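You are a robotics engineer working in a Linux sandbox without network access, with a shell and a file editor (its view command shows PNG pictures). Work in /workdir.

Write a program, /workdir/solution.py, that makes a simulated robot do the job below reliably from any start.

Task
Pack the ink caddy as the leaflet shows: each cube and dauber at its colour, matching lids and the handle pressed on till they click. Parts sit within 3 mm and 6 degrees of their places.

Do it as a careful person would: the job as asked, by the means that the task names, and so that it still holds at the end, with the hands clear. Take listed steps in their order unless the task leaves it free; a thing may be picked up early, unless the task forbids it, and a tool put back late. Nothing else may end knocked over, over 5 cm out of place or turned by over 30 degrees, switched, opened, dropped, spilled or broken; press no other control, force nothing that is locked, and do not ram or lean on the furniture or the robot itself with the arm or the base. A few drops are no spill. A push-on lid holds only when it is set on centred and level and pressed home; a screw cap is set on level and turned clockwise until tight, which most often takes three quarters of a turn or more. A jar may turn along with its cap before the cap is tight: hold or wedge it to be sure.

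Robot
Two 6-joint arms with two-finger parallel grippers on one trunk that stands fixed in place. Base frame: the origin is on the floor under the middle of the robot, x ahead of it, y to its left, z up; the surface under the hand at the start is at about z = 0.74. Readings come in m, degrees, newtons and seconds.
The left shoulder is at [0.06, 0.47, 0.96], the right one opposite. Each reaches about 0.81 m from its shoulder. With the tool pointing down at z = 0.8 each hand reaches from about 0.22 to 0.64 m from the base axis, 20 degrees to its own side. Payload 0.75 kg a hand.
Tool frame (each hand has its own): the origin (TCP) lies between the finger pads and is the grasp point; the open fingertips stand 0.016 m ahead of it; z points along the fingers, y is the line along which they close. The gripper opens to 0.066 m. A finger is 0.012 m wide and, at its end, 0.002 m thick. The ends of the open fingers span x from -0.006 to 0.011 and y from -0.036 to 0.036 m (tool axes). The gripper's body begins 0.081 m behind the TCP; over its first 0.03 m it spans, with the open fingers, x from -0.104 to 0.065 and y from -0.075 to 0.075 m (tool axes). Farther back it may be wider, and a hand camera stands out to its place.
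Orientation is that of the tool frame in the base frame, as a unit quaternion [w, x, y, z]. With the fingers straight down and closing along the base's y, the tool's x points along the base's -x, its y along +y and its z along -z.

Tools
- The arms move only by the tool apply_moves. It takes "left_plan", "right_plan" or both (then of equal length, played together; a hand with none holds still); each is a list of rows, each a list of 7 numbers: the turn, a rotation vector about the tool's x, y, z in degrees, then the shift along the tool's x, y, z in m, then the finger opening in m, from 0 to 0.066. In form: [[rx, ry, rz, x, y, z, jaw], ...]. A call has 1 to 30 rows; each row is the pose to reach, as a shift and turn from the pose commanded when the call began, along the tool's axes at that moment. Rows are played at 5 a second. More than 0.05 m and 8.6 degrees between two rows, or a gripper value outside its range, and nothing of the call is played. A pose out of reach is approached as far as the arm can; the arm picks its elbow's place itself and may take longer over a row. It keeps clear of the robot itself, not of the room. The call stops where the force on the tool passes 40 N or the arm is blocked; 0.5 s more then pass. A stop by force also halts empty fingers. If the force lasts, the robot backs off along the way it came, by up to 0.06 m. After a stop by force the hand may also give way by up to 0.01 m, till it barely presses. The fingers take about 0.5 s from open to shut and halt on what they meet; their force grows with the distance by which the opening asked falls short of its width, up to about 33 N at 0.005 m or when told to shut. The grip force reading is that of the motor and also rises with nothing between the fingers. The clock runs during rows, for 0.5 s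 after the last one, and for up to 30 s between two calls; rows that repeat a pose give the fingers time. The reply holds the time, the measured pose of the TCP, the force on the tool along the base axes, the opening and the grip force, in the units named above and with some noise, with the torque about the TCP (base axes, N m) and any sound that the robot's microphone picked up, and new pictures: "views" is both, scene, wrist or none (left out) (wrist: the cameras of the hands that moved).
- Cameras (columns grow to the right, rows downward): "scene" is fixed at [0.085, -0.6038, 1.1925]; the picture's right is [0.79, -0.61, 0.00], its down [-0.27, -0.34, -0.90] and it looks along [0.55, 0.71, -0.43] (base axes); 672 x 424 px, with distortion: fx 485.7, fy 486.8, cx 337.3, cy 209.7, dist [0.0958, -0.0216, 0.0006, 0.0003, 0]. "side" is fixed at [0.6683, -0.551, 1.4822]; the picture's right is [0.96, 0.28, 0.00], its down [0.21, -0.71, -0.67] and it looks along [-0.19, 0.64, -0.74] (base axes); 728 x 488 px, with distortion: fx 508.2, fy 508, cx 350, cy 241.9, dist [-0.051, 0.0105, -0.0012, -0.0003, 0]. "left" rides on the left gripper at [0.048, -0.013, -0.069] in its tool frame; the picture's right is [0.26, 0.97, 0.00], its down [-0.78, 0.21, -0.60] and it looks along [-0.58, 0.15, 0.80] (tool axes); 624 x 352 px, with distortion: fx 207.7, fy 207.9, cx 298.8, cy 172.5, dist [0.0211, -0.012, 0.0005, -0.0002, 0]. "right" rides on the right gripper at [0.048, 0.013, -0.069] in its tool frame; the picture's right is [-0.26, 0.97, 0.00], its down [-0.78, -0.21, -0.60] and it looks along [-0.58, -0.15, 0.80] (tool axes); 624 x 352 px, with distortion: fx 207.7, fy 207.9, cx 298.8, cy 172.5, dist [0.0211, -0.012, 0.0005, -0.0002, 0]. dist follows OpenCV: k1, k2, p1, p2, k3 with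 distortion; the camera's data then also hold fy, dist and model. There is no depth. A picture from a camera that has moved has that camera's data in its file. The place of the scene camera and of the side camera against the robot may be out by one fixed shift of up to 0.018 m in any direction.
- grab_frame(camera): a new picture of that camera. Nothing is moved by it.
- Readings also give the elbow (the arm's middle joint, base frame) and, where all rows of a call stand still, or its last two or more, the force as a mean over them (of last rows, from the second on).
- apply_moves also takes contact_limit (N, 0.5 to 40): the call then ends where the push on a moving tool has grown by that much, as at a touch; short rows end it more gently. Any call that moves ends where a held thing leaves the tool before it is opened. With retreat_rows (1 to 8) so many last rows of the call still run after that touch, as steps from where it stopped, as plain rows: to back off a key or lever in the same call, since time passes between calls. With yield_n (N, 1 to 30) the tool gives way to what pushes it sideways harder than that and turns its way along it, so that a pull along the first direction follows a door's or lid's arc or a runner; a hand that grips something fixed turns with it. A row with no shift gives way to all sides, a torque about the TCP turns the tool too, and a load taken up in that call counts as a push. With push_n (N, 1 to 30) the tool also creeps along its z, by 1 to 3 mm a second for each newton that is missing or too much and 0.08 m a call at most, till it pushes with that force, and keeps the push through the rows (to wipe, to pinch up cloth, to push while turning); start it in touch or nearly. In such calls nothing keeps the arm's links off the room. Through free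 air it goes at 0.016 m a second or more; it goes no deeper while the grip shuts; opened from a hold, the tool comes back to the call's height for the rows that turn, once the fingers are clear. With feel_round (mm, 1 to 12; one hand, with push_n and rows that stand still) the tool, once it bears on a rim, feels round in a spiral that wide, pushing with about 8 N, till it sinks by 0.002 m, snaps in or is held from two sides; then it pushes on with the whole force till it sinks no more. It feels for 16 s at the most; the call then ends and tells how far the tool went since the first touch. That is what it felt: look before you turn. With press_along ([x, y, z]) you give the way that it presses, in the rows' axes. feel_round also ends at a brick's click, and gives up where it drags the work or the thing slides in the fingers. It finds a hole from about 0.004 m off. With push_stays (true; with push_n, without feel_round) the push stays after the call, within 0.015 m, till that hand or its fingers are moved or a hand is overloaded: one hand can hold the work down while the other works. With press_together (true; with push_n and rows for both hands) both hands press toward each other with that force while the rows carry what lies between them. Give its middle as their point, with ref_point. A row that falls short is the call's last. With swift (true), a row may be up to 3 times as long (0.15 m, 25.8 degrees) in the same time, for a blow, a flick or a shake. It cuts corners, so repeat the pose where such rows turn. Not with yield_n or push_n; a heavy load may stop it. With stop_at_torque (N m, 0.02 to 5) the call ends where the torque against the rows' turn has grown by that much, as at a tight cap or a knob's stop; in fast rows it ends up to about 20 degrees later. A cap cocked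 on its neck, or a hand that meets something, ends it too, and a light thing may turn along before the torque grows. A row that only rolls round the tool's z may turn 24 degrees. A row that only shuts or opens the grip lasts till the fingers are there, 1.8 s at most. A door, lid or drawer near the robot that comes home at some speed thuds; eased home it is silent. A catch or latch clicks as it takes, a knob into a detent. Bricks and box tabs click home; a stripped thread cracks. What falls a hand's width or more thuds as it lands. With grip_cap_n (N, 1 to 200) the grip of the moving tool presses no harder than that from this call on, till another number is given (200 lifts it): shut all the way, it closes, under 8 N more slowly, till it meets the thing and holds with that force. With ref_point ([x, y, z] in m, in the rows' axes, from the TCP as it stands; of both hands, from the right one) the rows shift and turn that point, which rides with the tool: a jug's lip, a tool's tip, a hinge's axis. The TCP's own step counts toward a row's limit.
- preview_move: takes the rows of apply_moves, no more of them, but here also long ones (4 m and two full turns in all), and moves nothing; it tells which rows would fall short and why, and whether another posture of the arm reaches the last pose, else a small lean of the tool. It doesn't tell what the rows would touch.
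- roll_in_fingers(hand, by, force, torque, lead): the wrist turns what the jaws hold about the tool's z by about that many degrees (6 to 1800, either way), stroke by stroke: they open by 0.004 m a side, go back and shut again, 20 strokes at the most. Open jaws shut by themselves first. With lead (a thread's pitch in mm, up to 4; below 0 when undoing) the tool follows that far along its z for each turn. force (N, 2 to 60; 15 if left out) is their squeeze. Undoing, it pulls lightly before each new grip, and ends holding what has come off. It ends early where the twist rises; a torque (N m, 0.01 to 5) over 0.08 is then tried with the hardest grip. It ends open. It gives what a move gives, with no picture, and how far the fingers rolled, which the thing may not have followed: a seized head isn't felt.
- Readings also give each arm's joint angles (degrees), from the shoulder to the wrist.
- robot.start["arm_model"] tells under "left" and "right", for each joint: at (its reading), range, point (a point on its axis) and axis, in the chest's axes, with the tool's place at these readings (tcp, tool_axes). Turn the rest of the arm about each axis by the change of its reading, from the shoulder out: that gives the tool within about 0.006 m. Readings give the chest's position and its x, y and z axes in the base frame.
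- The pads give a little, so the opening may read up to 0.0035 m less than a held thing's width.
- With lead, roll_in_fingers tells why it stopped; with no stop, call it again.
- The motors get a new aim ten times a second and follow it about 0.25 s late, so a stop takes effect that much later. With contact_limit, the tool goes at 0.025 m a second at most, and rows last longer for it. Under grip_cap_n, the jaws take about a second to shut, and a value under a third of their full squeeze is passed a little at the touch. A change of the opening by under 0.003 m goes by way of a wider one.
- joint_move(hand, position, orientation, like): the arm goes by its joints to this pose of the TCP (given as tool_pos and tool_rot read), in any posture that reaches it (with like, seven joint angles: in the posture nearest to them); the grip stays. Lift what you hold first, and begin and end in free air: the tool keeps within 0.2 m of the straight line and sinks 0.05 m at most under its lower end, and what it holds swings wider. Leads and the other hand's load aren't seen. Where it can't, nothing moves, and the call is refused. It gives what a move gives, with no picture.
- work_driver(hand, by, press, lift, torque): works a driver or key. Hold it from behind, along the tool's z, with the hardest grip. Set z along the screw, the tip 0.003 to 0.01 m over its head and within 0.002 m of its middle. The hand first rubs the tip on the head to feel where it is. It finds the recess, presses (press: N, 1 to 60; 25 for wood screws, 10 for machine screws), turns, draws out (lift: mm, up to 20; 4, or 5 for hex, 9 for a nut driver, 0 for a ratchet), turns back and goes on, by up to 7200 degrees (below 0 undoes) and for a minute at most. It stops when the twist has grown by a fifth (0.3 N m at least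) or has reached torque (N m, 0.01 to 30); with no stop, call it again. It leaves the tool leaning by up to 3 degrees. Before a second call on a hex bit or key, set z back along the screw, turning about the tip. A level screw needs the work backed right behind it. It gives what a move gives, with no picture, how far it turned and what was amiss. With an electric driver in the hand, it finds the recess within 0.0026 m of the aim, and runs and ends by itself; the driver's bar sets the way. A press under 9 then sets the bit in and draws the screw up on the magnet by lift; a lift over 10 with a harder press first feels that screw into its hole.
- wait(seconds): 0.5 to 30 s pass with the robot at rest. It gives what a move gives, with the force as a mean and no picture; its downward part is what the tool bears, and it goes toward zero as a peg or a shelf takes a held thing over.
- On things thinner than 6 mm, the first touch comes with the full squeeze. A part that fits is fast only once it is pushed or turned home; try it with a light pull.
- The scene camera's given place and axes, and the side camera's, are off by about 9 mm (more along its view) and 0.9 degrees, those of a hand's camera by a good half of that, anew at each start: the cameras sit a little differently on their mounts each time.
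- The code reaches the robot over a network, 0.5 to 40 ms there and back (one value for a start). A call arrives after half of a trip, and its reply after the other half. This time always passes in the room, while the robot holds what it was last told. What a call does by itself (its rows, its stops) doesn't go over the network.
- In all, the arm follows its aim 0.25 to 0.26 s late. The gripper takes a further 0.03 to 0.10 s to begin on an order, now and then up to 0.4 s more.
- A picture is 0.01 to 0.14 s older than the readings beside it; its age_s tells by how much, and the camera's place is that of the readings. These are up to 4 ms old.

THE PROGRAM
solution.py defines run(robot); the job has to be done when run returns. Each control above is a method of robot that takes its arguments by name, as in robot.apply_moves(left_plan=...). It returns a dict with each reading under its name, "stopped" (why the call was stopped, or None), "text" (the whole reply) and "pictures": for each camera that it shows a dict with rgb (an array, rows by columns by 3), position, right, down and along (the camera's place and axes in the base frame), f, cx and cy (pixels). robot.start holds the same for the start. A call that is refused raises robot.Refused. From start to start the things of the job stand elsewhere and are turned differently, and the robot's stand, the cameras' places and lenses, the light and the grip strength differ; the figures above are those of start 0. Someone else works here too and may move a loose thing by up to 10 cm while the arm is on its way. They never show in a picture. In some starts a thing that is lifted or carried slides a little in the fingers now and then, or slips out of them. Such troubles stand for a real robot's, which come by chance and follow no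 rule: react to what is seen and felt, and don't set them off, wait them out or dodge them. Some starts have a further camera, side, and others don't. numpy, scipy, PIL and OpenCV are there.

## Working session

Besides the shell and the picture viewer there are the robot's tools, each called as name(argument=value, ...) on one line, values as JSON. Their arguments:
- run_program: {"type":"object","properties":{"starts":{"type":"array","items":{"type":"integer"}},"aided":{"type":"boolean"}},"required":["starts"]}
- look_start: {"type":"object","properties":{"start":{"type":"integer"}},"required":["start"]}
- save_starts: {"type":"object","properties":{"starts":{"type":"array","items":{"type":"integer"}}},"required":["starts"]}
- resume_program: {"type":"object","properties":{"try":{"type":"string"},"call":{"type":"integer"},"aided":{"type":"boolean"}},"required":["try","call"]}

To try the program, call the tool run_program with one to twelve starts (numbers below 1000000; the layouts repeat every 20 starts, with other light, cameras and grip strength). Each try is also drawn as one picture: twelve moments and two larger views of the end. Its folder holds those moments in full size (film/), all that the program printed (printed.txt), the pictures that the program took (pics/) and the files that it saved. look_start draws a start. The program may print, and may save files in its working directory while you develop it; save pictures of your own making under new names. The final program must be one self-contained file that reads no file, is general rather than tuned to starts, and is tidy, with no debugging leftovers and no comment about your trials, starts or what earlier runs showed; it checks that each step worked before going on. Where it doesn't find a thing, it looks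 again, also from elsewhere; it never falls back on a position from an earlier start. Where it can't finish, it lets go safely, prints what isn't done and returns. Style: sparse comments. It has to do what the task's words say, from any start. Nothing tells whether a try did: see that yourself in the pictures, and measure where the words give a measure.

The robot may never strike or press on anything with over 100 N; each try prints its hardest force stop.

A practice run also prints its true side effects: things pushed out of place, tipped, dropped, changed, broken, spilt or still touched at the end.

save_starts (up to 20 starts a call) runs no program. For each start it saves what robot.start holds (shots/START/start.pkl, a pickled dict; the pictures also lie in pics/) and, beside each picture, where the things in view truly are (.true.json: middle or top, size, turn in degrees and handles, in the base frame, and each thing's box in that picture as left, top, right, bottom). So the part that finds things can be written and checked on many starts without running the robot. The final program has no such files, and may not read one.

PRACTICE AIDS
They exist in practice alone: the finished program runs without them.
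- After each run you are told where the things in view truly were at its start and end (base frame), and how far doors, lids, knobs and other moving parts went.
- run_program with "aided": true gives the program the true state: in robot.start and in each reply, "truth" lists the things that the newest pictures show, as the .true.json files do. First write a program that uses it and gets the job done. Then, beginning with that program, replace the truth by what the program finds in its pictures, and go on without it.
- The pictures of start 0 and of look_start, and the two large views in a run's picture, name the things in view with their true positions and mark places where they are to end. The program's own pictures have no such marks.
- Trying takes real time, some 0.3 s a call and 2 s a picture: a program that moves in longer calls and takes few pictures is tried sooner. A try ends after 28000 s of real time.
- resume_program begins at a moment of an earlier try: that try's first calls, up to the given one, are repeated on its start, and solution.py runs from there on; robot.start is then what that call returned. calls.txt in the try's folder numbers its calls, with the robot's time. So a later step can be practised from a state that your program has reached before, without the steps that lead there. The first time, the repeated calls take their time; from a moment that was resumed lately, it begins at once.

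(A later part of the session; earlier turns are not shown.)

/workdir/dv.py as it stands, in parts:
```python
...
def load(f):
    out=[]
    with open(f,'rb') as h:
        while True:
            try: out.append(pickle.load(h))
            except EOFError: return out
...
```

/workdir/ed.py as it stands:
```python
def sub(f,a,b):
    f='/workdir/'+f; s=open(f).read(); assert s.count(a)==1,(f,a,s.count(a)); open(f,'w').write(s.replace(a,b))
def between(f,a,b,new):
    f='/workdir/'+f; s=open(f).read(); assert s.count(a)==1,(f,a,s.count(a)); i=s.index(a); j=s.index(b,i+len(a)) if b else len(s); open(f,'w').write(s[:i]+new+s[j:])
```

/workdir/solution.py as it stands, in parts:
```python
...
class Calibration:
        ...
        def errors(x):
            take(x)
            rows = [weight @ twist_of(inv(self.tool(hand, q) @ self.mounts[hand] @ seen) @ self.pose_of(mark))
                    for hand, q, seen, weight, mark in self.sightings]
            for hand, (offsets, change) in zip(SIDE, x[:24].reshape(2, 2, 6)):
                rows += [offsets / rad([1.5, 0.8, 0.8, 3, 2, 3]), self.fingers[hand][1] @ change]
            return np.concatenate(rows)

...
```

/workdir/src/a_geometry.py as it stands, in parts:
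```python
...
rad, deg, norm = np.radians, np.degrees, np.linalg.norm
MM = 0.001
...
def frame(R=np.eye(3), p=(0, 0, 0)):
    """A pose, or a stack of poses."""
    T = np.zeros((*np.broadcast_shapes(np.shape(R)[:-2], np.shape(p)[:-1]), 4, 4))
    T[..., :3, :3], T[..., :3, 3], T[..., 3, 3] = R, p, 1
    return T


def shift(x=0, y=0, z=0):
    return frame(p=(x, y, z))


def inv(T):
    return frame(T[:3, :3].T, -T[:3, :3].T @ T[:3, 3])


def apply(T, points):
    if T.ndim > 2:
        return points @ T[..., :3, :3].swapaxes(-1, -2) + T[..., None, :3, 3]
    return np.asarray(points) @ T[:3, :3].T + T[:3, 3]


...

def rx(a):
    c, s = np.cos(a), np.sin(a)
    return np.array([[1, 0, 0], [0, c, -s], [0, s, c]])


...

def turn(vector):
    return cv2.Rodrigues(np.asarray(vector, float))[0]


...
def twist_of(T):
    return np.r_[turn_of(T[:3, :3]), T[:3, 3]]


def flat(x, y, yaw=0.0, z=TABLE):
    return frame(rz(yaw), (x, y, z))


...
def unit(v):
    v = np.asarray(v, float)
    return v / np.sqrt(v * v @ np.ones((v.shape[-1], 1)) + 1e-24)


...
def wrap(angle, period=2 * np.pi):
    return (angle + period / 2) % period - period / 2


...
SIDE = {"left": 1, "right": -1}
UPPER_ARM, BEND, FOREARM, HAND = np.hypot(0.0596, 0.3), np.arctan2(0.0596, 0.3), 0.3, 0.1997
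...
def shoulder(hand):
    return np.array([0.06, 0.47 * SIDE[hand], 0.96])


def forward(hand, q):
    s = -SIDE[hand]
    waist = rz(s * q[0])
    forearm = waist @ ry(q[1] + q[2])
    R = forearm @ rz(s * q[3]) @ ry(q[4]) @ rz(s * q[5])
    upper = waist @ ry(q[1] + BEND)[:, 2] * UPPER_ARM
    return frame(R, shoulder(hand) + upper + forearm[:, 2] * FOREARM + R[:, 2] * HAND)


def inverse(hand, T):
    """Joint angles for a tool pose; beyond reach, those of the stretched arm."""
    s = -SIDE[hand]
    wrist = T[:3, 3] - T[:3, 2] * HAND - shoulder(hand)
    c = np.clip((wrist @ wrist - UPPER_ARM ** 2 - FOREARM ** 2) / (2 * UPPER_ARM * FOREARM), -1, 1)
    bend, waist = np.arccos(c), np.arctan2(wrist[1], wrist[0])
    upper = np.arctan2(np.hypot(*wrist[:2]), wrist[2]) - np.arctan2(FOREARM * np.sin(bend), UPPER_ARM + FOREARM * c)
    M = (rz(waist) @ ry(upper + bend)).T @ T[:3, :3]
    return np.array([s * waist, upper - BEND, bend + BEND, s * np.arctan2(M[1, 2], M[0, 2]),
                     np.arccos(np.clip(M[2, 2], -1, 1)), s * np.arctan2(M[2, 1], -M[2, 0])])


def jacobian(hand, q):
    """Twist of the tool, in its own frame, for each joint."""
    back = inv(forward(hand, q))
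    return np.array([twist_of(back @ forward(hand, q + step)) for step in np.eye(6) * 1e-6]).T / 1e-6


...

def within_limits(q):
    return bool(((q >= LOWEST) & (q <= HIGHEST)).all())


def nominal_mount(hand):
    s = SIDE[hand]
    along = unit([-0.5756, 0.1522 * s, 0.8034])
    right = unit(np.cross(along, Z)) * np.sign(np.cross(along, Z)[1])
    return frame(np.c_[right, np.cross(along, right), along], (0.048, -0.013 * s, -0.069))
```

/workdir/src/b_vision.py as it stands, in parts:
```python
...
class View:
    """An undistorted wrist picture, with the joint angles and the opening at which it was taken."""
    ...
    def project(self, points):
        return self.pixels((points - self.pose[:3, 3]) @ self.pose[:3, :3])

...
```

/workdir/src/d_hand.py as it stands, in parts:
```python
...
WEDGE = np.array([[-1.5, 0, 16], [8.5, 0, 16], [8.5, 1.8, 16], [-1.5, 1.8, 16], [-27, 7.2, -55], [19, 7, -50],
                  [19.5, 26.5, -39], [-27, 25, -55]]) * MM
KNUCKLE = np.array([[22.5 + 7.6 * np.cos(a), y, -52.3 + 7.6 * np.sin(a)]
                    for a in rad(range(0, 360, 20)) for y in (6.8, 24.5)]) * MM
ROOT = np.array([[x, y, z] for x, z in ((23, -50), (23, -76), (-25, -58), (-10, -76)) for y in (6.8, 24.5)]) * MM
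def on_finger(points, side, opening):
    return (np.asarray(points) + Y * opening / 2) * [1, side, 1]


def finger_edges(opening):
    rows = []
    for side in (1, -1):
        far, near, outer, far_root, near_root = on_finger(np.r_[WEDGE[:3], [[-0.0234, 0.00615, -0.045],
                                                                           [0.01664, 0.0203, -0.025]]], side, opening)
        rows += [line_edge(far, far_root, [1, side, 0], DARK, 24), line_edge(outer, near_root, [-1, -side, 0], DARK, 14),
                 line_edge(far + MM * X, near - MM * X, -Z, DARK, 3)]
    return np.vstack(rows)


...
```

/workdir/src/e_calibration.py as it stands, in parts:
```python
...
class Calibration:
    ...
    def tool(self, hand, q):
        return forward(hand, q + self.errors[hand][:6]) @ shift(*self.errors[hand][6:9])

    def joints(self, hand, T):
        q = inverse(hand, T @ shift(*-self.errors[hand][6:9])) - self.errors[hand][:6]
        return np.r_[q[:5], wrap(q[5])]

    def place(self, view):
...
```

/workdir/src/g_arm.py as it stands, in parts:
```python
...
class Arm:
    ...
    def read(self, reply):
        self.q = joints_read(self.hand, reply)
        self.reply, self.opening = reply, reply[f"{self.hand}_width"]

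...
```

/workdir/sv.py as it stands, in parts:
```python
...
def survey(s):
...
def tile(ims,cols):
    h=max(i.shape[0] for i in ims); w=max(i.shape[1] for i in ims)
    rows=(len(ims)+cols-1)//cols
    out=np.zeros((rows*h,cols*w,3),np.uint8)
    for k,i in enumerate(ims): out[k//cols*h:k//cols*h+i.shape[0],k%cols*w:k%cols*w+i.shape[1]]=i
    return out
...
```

View /workdir/v/a.png

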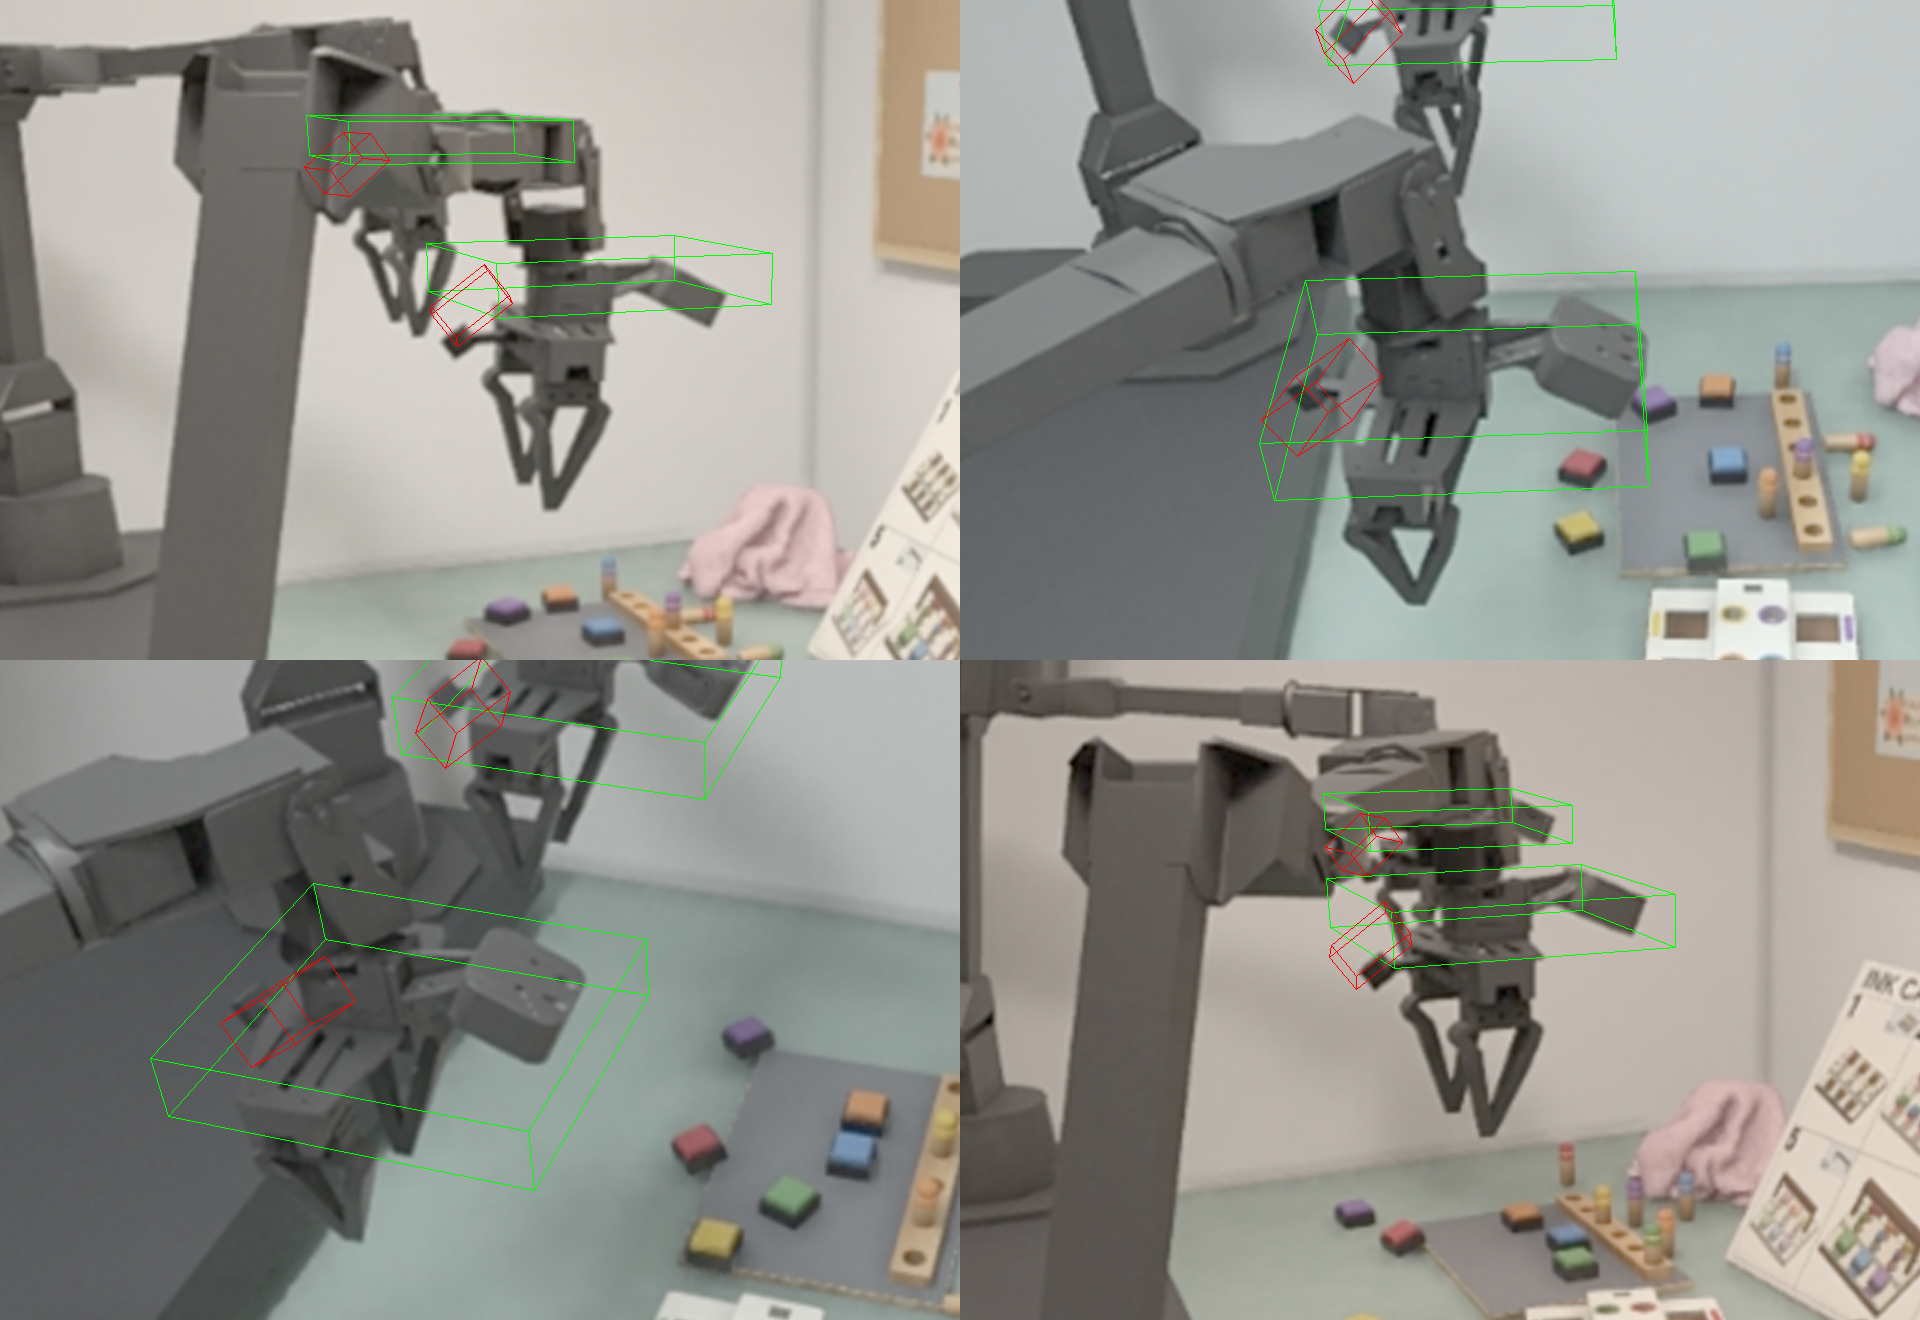

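```bash
cd /workdir && cat > w2.py <<'EOF'
exec(open('sv.py').read())
ims=[]
for s,cam in ((7,'scene'),(7,'side'),(12,'scene'),(0,'side')):
    d=pickle.load(open(f'shots/{s}/start.pkl','rb'))
    p=d['pictures'][cam]; v=View(p,'left',None,0); v.pose=frame(np.c_[p['right'],p['down'],p['along']],p['position'])
    im=cv2.resize((255*(np.clip(v.rgb,0,255)/255)**.5).astype(np.uint8)[:,:,::-1],None,fx=1.3,fy=1.3,interpolation=cv2.INTER_CUBIC)
    for x,z,c in ((.2,.74,(0,255,0)),(.16,.74,(255,255,0)),(.16,.833,(0,0,255)),(.2,.833,(255,0,255))):
        for y in np.arange(-.5,.61,.05):
            P=v.project(np.array([[x,y,z]]))[0]*1.3
            if abs(P).max()<3000: cv2.circle(im,tuple(P.astype(int)),2,c,-1)
    ims.append(im)
cv2.imwrite('v/a.png',tile(ims,2))
EOF
OMP_NUM_THREADS=1 python w2.py; grep -l "drag\|pull" exp*.py; cat runs/009_start0/printed.txt | head -40; ls runs/009_start0
```

```text
wait   1.5   0.00  0.00 |   0.02 -0.35 |  -0.06 -0.57 |   0.00  0.10 |  -0.05 -0.34 |  -0.00 -0.17
wait   1.5  -0.02  0.02 |   0.06 -0.41 |  -0.05 -0.52 |   0.01  0.09 |  -0.07 -0.28 |  -0.01 -0.16
step   0.7   1.98  0.04 |   2.69 -0.11 |  -1.49 -1.03 |   1.57  0.52 |   1.40  0.32 |   1.90 -0.06
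wait   1.1   0.06 -0.02 |   0.19 -0.30 |  -0.19 -0.84 |   0.00  0.51 |   0.01  0.31 |   0.09 -0.15
wait   1.0   0.01 -0.03 |  -0.00 -0.30 |  -0.02 -0.82 |   0.00  0.51 |  -0.01  0.32 |   0.00 -0.15
wait   1.0   0.00 -0.03 |   0.09 -0.39 |  -0.21 -0.61 |   0.22  0.29 |   0.41 -0.09 |   0.03 -0.18
wait   1.5   0.00 -0.03 |   0.03 -0.41 |  -0.09 -0.52 |   0.00  0.29 |   0.02 -0.10 |  -0.00 -0.18
wait   2.5   0.01 -0.04 |   0.06 -0.47 |  -0.11 -0.41 |   0.03  0.26 |   0.07 -0.17 |  -0.00 -0.18
wait   4.6   0.01 -0.05 |   0.06 -0.53 |  -0.13 -0.28 |   0.00  0.26 |  -0.00 -0.17 |   0.00 -0.18
step   0.7  -1.90 -0.14 |  -0.76 -2.78 |   1.23  0.49 |  -1.30 -0.44 |  -1.60 -0.57 |  -2.20  0.02
wait   1.0  -0.04 -0.10 |  -0.09 -2.69 |   0.08  0.40 |  -0.02 -0.42 |  -0.09 -0.49 |  -0.01  0.04
wait   1.0  -0.00 -0.10 |  -0.02 -2.67 |   0.01  0.39 |  -0.00 -0.42 |   0.01 -0.50 |  -0.00  0.04
wait   1.0  -0.02 -0.08 |  -0.07 -2.61 |   0.10  0.30 |  -0.01 -0.42 |  -0.02 -0.48 |  -0.00  0.04
wait   1.6  -0.01 -0.07 |  -0.04 -2.56 |   0.05  0.24 |  -0.00 -0.41 |  -0.04 -0.44 |  -0.00  0.04
wait   2.5  -0.01 -0.05 |  -0.08 -2.49 |   0.07  0.17 |  -0.00 -0.41 |  -0.06 -0.38 |  -0.00  0.05
wait   4.5  -0.01 -0.04 |  -0.12 -2.36 |   0.09  0.08 |  -0.01 -0.40 |  -0.01 -0.37 |  -0.00  0.05
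stair  1.4   0.00  0.01 |  -0.03 -2.13 |   0.03 -0.05 |   0.00 -0.30 |  -0.17 -0.10 |   0.00  0.15
stair  1.3   0.02  0.05 |   0.01 -1.94 |  -0.04 -0.11 |  -0.19 -0.01 |   0.08 -0.08 |   0.11  0.14
stair  1.3   0.01  0.08 |  -0.03 -1.71 |   0.01 -0.22 |  -0.02  0.11 |  -0.00  0.02 |   0.01  0.24
stair  1.4  -0.00  0.14 |  -0.02 -1.49 |  -0.01 -0.31 |   0.40 -0.19 |   0.10  0.02 |  -0.00  0.34
stair  1.3   0.02  0.17 |  -0.01 -1.28 |  -0.01 -0.40 |   0.01 -0.09 |   0.00  0.12 |   0.00  0.43
stair  1.3   0.09  0.13 |  -0.01 -1.07 |  -0.13 -0.37 |   0.02 -0.02 |   0.51 -0.30 |   0.30  0.23
stair  1.4   0.13  0.05 |   0.01 -0.89 |  -0.02 -0.45 |  -0.08  0.16 |  -0.13 -0.07 |   0.19  0.14
stair  1.3   0.01  0.09 |   0.00 -0.69 |  -0.04 -0.51 |   0.07  0.19 |   0.10 -0.07 |  -0.01  0.25
stair  1.3   0.09  0.05 |   0.01 -0.50 |  -0.06 -0.55 |   0.05  0.24 |   0.02  0.01 |   0.55 -0.20
stair  1.4   0.01  0.09 |   0.19 -0.49 |  -0.22 -0.43 |   0.30  0.05 |   0.28 -0.18 |  -0.01 -0.09
stair  1.3   0.02  0.12 |   0.08 -0.37 |  -0.04 -0.50 |  -0.04  0.19 |  -0.00 -0.07 |  -0.03  0.03
stair  1.3  -0.03  0.21 |   0.43 -0.60 |  -0.24 -0.36 |   0.32 -0.03 |   0.13 -0.10 |   0.01  0.13
stair  1.4   0.02  0.23 |   0.01 -0.41 |  -0.02 -0.43 |  -0.02  0.08 |  -0.03  0.03 |   0.01  0.22
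stair  1.3   0.06  0.22 |   0.29 -0.51 |  -0.09 -0.44 |   0.19 -0.00 |   0.02  0.11 |   0.04  0.28
stair  1.3   0.01  0.26 |   0.01 -0.32 |  -0.00 -0.54 |   0.03  0.07 |  -0.01  0.22 |  -0.04  0.42
stair  1.4   0.01  0.30 |   0.23 -0.35 |  -0.02 -0.62 |   0.20 -0.04 |  -0.01  0.32 |   0.01  0.51
stair  1.3  -0.00  0.25 |   0.03 -0.58 |  -0.09 -0.43 |   0.06 -0.20 |   0.13  0.09 |  -0.02  0.43
stair  1.3   0.03  0.17 |   0.04 -0.82 |  -0.08 -0.26 |  -0.38  0.08 |   0.16 -0.17 |   0.21  0.12
stair  1.3   0.00  0.12 |   0.01 -1.03 |  -0.03 -0.13 |   0.03 -0.04 |   0.01 -0.28 |   0.10 -0.08
stair  1.4  -0.01  0.08 |  -0.01 -1.23 |   0.02 -0.05 |   0.01 -0.15 |  -0.07 -0.31 |  -0.39  0.21
stair  1.3   0.00  0.02 |  -0.01 -1.42 |  -0.00  0.05 |  -0.02 -0.23 |  -0.04 -0.37 |  -0.14  0.24
stair  1.3  -0.01 -0.02 |  -0.01 -1.61 |   0.03  0.13 |  -0.21 -0.12 |  -0.39 -0.08 |   0.03  0.11
stair  1.4  -0.02 -0.05 |  -0.01 -1.80 |   0.05  0.18 |  -0.00 -0.22 |   0.01 -0.19 |   0.00  0.01
stair  1.3   0.01 -0.11 |  -0.01 -1.99 |   0.05  0.23 |  -0.20 -0.12 |  -0.10 -0.19 |  -0.00 -0.09
calls.txt
film
film.png
id.pkl
pics
printed.txt
solution.py
```

View /workdir/v/a.png

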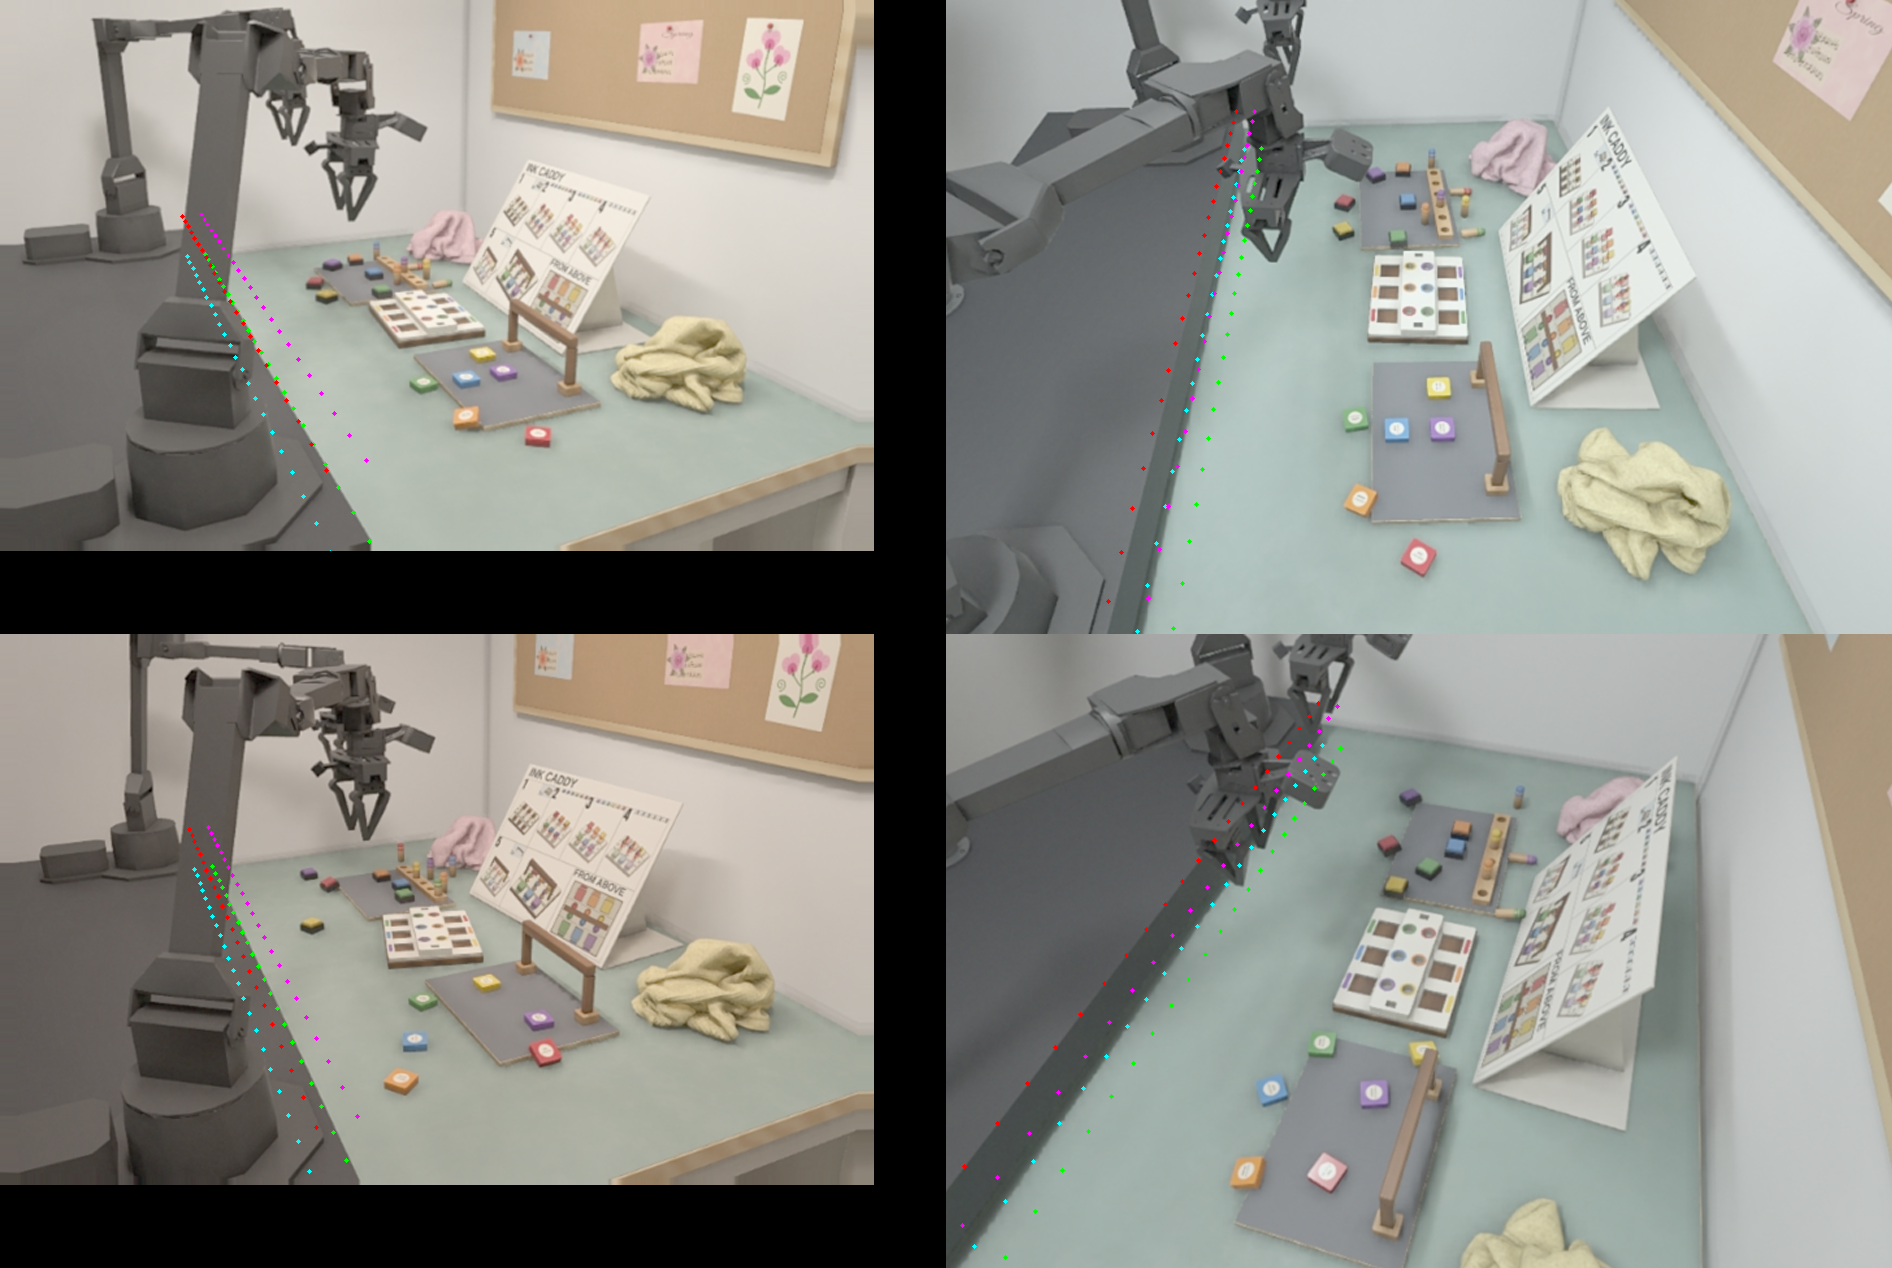

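```bash
cd /workdir
for r in 010 011; do echo == $r; sed -n '/^def run/,$p' runs/${r}_start0/solution.py | head -60; done; grep -n -i "drag\|pull\|hook" runs/010_start0/printed.txt | head; sed -n '/^def run/,$p' runs/006_start7/solution.py | head -5
```

```text
== 010
def run(robot):
    robot = Recorder(robot)
    cal, L, R, caddy = prepare(robot)
    pickle.dump((cal.__dict__, L.ahead, R.ahead, caddy, robot.start["truth"]), open("/workdir/state1.pkl", "wb"))
    print('calls', robot.calls)
== 011
def run(robot):
    robot = Recorder(robot)
    cal, L, R, caddy = prepare(robot)
    pickle.dump((cal.__dict__, L.ahead, R.ahead, caddy, robot.start["truth"]), open("/workdir/state1.pkl", "wb"))
    print('calls', robot.calls)
def run(robot):
    L,Rr=Arm(robot,'left'),Arm(robot,'right')
    def tag(t): LOG.append(('tag',t,None))
    Rr.go([0.35,-0.3,0.98],DOWN)
    L.jaw=0
```

```bash
cd /workdir && sed -n '/^def prepare/,/^def run/p' runs/011_start0/solution.py; cat runs/011_start0/printed.txt | cut -c1-200 | head -40
```

```text
def prepare(robot):
    cal = Calibration()
    L, R = Arm(robot, "left", cal), Arm(robot, "right", cal)
    for a in (L, R):
        cal.add_fingers(a.hand, fit_fingers(View(robot.start["pictures"][a.hand], a.hand, a.q, a.opening), a.hand))
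    go(R, pointing((.44, -.02, .93), 30, 5)); caddy = sight(R, cal, None, True)
    go(R, pointing((.46, -.02, .86), 50, 15)); caddy = sight(R, cal, caddy)
    go(R, pointing((.33, -.4, .98)))
    go(L, pointing((.46, .1, .93), -30, 5)); caddy = sight(L, cal, caddy)
    go(L, pointing((.5, .08, .86), -50, 15)); caddy = sight(L, cal, caddy)
    p = min((apply(caddy, hole(s)) for s in SLOTS if s[0] == 0), key=lambda p: p[0])
    L.grip(0)
    T = pointing(p, -30, 20) @ shift(*-TIP)
    go(L, moved(T, .03 * Z)); caddy = sight(L, cal, caddy)
    line(L, moved(T, .003 * Z))
    L.press(8)
    print('floor', apply(inv(caddy) @ L.pose, TIP) * 1e3, extra(L.reply), L.reply['t'])
    line(L, moved(L.pose, np.array([.345 - caddy[0, 3], .02 - caddy[1, 3], 0])), step=.012, push_n=8, press_along=L.downward())
    print(extra(L.reply), L.reply['t'])
    line(L, moved(L.pose, np.array([0, 0, .06])))
    L.grip(OPEN)
    go(L, pointing((.38, .04, .9))); caddy = sight(L, cal, None, True)
    go(L, pointing((.38, .05, .83), -60, 10)); caddy = sight(L, cal, caddy)
    go(L, pointing((.33, .4, .98)))
    go(R, pointing((.38, .0, .87))); caddy = sight(R, cal, caddy)
    go(R, pointing((.38, -.0, .83), 60, 10)); caddy = sight(R, cal, caddy)
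    go(R, pointing((.33, -.4, .98)))
    return cal, L, R, caddy


def run(robot):
right go 2.5 [ 0.44 -0.02  0.93] miss [ 0.61  0.01 -4.6 ] [ 0.01  0.44  0.02 -0.17 -0.21  0.32] True
caddy [517.97  41.44 736.42] [ 0.97  2.49 86.94] 0.8563336402758138 242.34242019805532
right go 5.3 [ 0.46 -0.02  0.86] miss [-1.19 -0.77  0.29] [-0.04 -0.18  0.24  0.24  0.17 -0.34] True
caddy [531.04  49.48 739.55] [ 0.29  0.2  87.19] 0.8977946647115017 227.14205017200993
right go 11.3 [ 0.33 -0.4   0.98] miss [ 0.51 -0.49  0.04] [ 0.07  0.02 -0.02 -0.28 -0.07  0.17] True
left go 14.2 [0.46 0.1  0.93] miss [-0.03  0.32 -3.57] [-0.01  0.3   0.14 -0.03 -0.15  0.05] True
caddy [524.88  62.37 736.45] [ 1.28 -4.07 87.28] 0.7060188186133478 210.39360794677765
left go 17.3 [0.5  0.08 0.86] miss [-1.12  0.38 -1.31] [ 0.03 -0.02  0.27  0.04 -0.05  0.14] True
caddy [525.51  55.14 740.28] [ 0.11 -0.43 90.73] 0.7881137006426352 212.7906991735115
left go 20.6 [0.51 0.06 0.82] miss [0.82 0.29 1.69] [-0.02 -0.13 -0.06 -0.22  0.08 -0.18] True
caddy [525.55  55.01 740.31] [-0.07 -0.12 90.97] 0.878076000648957 155.41945211486538
left line 22.4 [0.51 0.06 0.79] miss [ 0.91 -0.2   1.38] [-0.05 -0.29  0.42 -0.05 -0.69  0.13] [2.5, -2.0, 1.9] True None
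floor [-1.32 12.46 24.98] [] 24.5
left line 30.1 [0.33 0.02 0.78] miss [35.85  1.43  0.37] [-3.31  1.25 -1.32 -3.18 -3.76  1.82] [21.4, -6.5, 8.5] True None
[] 30.1
left line 31.8 [0.37 0.02 0.84] miss [-31.64  -3.58 -33.66] [2.78 2.98 0.79 1.9  0.41 0.  ] [-0.6, 1.9, -4.2] True None
left go 35.9 [0.38 0.04 0.9 ] miss [-0.83  1.15 -2.89] [ 0.12 -0.22  0.96 -0.32 -0.73  0.16] True
caddy [359.68  22.28 739.09] [ 0.    0.26 91.26] 0.8601191168901164 178.0446571962541
left go 40.6 [0.38 0.05 0.83] miss [ 0.34 -0.63  3.58] [ 0.03 -0.24 -0.32 -0.07  0.5   0.43] True
caddy [359.53  21.82 739.47] [-0.36 -0.15 91.18] 0.8713651078880942 189.08622841171643
left go 46.5 [0.33 0.4  0.98] miss [1.79 1.43 0.11] [-0.08  0.2  -0.22 -0.43 -0.06 -0.34] True
right go 52.2 [0.38 0.   0.87] miss [-0.99  1.67  1.44] [ 0.06  0.1  -0.47  0.35  0.27 -0.12] True
caddy [358.56  24.41 740.31] [ 0.18  0.02 91.33] 0.9488061499211906 197.35167918360764
right go 56.6 [ 0.38 -0.    0.83] miss [ 0.27 -0.85 -0.35] [-0.01 -0.12  0.31 -0.19 -0.24  0.22] True
caddy [357.68  24.12 739.89] [ 0.15 -0.11 91.42] 0.9354404040584264 203.92600808473696
right go 63.6 [ 0.33 -0.4   0.98] miss [ 0.94 -0.61 -0.23] [-0.01  0.13 -0.08 -0.23 -0.08 -0.22] True
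calls 27
```

```bash
cd /workdir && df -h . | tail -1 && du -sh runs && ls runs/021_start37 runs/021_start37/pics | head -20 && cp -r src src_ctx4 && python - <<'EOF'
from ed import *
f='src/a_geometry.py'
between(f,'def inv(T):','def apply(','''def inv(T):
    R = T[..., :3, :3].swapaxes(-1, -2)
    return frame(R, -(R @ T[..., :3, 3:])[..., 0])


''')
between(f,'def rx(a):','def turn(vector)','''def about(axis):
    """The function that gives the rotations about this axis."""
    cross = np.cross(np.eye(3), axis)

    def rotation(angle):
        angle = np.asarray(angle)[..., None, None]
        return np.eye(3) + np.sin(angle) * cross + (1 - np.cos(angle)) * (cross @ cross)
    return rotation


ry, rz = about(Y), about(Z)


''')
sub(f,'''def flat(x, y''','''def apart(A, B):
    """The distance between two poses, and the angle in degrees."""
    change = twist_of(inv(A) @ B)
    return norm(change[3:]), deg(norm(change[:3]))


def flat(x, y''')
between(f,'def inverse(hand, T):','def jacobian(','''def inverse(hand, T):
    """Joint angles for tool poses; beyond reach, those of the nearly stretched arm."""
    s = -SIDE[hand]
    x, y, z = np.moveaxis(T[..., :3, 3] - T[..., :3, 2] * HAND - shoulder(hand), -1, 0)
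    c = np.clip((x * x + y * y + z * z - UPPER_ARM ** 2 - FOREARM ** 2) / (2 * UPPER_ARM * FOREARM), -1, 0.985)
    bend, waist = np.arccos(c), np.arctan2(y, x)
    upper = np.arctan2(np.hypot(x, y), z) - np.arctan2(FOREARM * np.sin(bend), UPPER_ARM + FOREARM * c)
    M = (rz(waist) @ ry(upper + bend)).swapaxes(-1, -2) @ T[..., :3, :3]
    return np.stack([s * waist, upper - BEND, bend + BEND, s * np.arctan2(M[..., 1, 2], M[..., 0, 2]),
                     np.arccos(np.clip(M[..., 2, 2], -1, 1)), s * np.arctan2(M[..., 2, 1], -M[..., 2, 0])], -1)


''')
between(f,'def within_limits(q):','def nominal_mount','')
sub(f,'''def forward(hand, q):''','''def bearing(hand, spot):
    x, y, _ = spot - shoulder(hand)
    return deg(np.arctan2(y, x))


def forward(hand, q):''')
sub(f,'''    return frame(R, shoulder(hand) + upper + forearm[:, 2] * FOREARM + R[:, 2] * HAND)''','''    return frame(R, shoulder(hand) + upper + forearm[:, 2] * FOREARM + R[:, 2] * HAND)''')
sub('src/e_calibration.py','''        q = inverse(hand, T @ shift(*-self.errors[hand][6:9])) - self.errors[hand][:6]
        return np.r_[q[:5], wrap(q[5])]
''','''        return wrap(inverse(hand, T @ shift(*-self.errors[hand][6:9])) - self.errors[hand][:6])
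''')
sub('src/d_hand.py','''def finger_edges(opening):''','''def shell(low, high, step):
    """Points on the sides and the front of a box, given in millimetres."""
    ticks = [np.linspace(a, b, int((b - a) / by) + 2) for a, b, by in zip(low, high, (step, step, 40))]
    points = np.stack(np.meshgrid(*ticks), -1).reshape(-1, 3)
    return points[((points == low) | (points == high))[:, :2].any(1) | (points[:, 2] == high[2])] * MM


RIBS = np.r_[WEDGE[:4], [WEDGE[2:4].mean(0)]], np.r_[WEDGE[4:], [WEDGE[6:].mean(0)]]
FINGER = np.vstack([*(RIBS[0] + share * (RIBS[1] - RIBS[0]) for share in np.linspace(0, 1, 9) ** 1.4), KNUCKLE[::5], ROOT])
# the finger rail, the bracket, the camera and the wrist, each with a margin
BODY = np.vstack([shell((-30, -79, -105), (30, 79, -72), 16), shell((-108, -31, -115), (-40, 31, -77), 16),
                  shell((38, -30, -90), (70, 30, -56), 16), shell((-36, -36, -235), (36, 36, -125), 40)])


def gripper(opening):
    return np.vstack([on_finger(FINGER, 1, opening), on_finger(FINGER, -1, opening), BODY])


def upward(tool):
    """The steepest way out between the fingers."""
    return unit(Z - tool[..., 2:3, 1] * tool[..., :3, 1])


def finger_edges(opening):''')
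EOF
cat > w3.py <<'EOF'
exec(open('sv.py').read())
print(gripper(.04).shape)
q=rad([20,30,60,10,50,30]); T=forward('left',q); print(deg(inverse('left',np.array([T,T]))))
import timeit; print(timeit.timeit(lambda:forward('left',q),number=1000))
for s in (20,23,27):
    cal,caddy,views,tr,calls=survey(s)
    for n,t in tr.items():
        if 'dauber' in n or 'handle' in n: print(n,t)
    break
print(calls[3][2]['text'])
EOF
OMP_NUM_THREADS=1 python w3.py
```

```text
/dev/vda        252G  3.3G   78G   5% /
1.6G	runs
runs/021_start37:
calls.pkl
calls.txt
film
film.png
pics
printed.txt
solution.py

runs/021_start37/pics:
000_left.json
000_left.png
000_right.json
000_right.png
000_scene.json
000_scene.png
000_side.json
000_side.png
006_right.json
006_right.png
(320, 3)
[[20. 30. 60. 10. 50. 30.]
 [20. 30. 60. 10. 50. 30.]]
0.19476305399984994
red dauber {'name': 'red dauber', 'centre': [0.763, 0.341, 0.764], 'size': [0.016, 0.016, 0.048], 'yaw': -71.0, 'tilt': 0, 'foot_top_z': [0.74, 0.788]}
orange dauber {'name': 'orange dauber', 'centre': [0.59, 0.272, 0.773], 'size': [0.016, 0.016, 0.048], 'yaw': -88.0, 'tilt': 0, 'foot_top_z': [0.749, 0.797]}
yellow dauber {'name': 'yellow dauber', 'centre': [0.588, 0.352, 0.773], 'size': [0.016, 0.016, 0.048], 'yaw': -88.0, 'tilt': 0, 'foot_top_z': [0.749, 0.797]}
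green dauber {'name': 'green dauber', 'centre': [0.643, 0.207, 0.753], 'size': [0.016, 0.016, 0.048], 'yaw': 134.0, 'tilt': 76, 'foot_top_z': [0.738, 0.768]}
blue dauber {'name': 'blue dauber', 'centre': [0.604, 0.505, 0.764], 'size': [0.016, 0.016, 0.048], 'yaw': 123.0, 'tilt': 0, 'foot_top_z': [0.74, 0.788]}
purple dauber {'name': 'purple dauber', 'centre': [0.639, 0.35, 0.748], 'size': [0.016, 0.016, 0.048], 'yaw': -84.0, 'tilt': 90, 'foot_top_z': [0.737, 0.759]}
t: 4.4
left_tool_pos: [0.3304, 0.4013, 0.9805]
left_tool_rot: [0.0, 0.001, 1.0, 0.002]
left_contact_force: [7.2, -0.3, 1.8]
left_torque: [0.06, 0.19, -0.02]
left_width: 0.0661
left_finger_force: 0.0
left_joint angles: [14.4, -12.8, 0.0, 119.3, -0.2, 73.5, 14.3]
left_elbow: [0.051, 0.4734, 1.2669]
right_tool_pos: [0.3478, -0.0648, 1.0136]
right_tool_rot: [-0.004, -0.002, 1.0, -0.004]
right_contact_force: [0.7, 1.4, -0.4]
right_torque: [0.02, -0.05, -0.01]
right_width: 0.0657
right_finger_force: 0.0
right_joint angles: [54.5, 29.7, 0.0, 56.1, 0.1, 94.9, 54.3]
right_elbow: [0.1757, -0.308, 1.1895]
left joints allow a turn about the tool's z of: [190.0, -160.0]
chest position: [-0.0001, 0.0, 0.9599]
chest axes: [[1.0, 0.0, 0.0], [0.0, 1.0, 0.0], [0.0, 0.0, 1.0]]
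```

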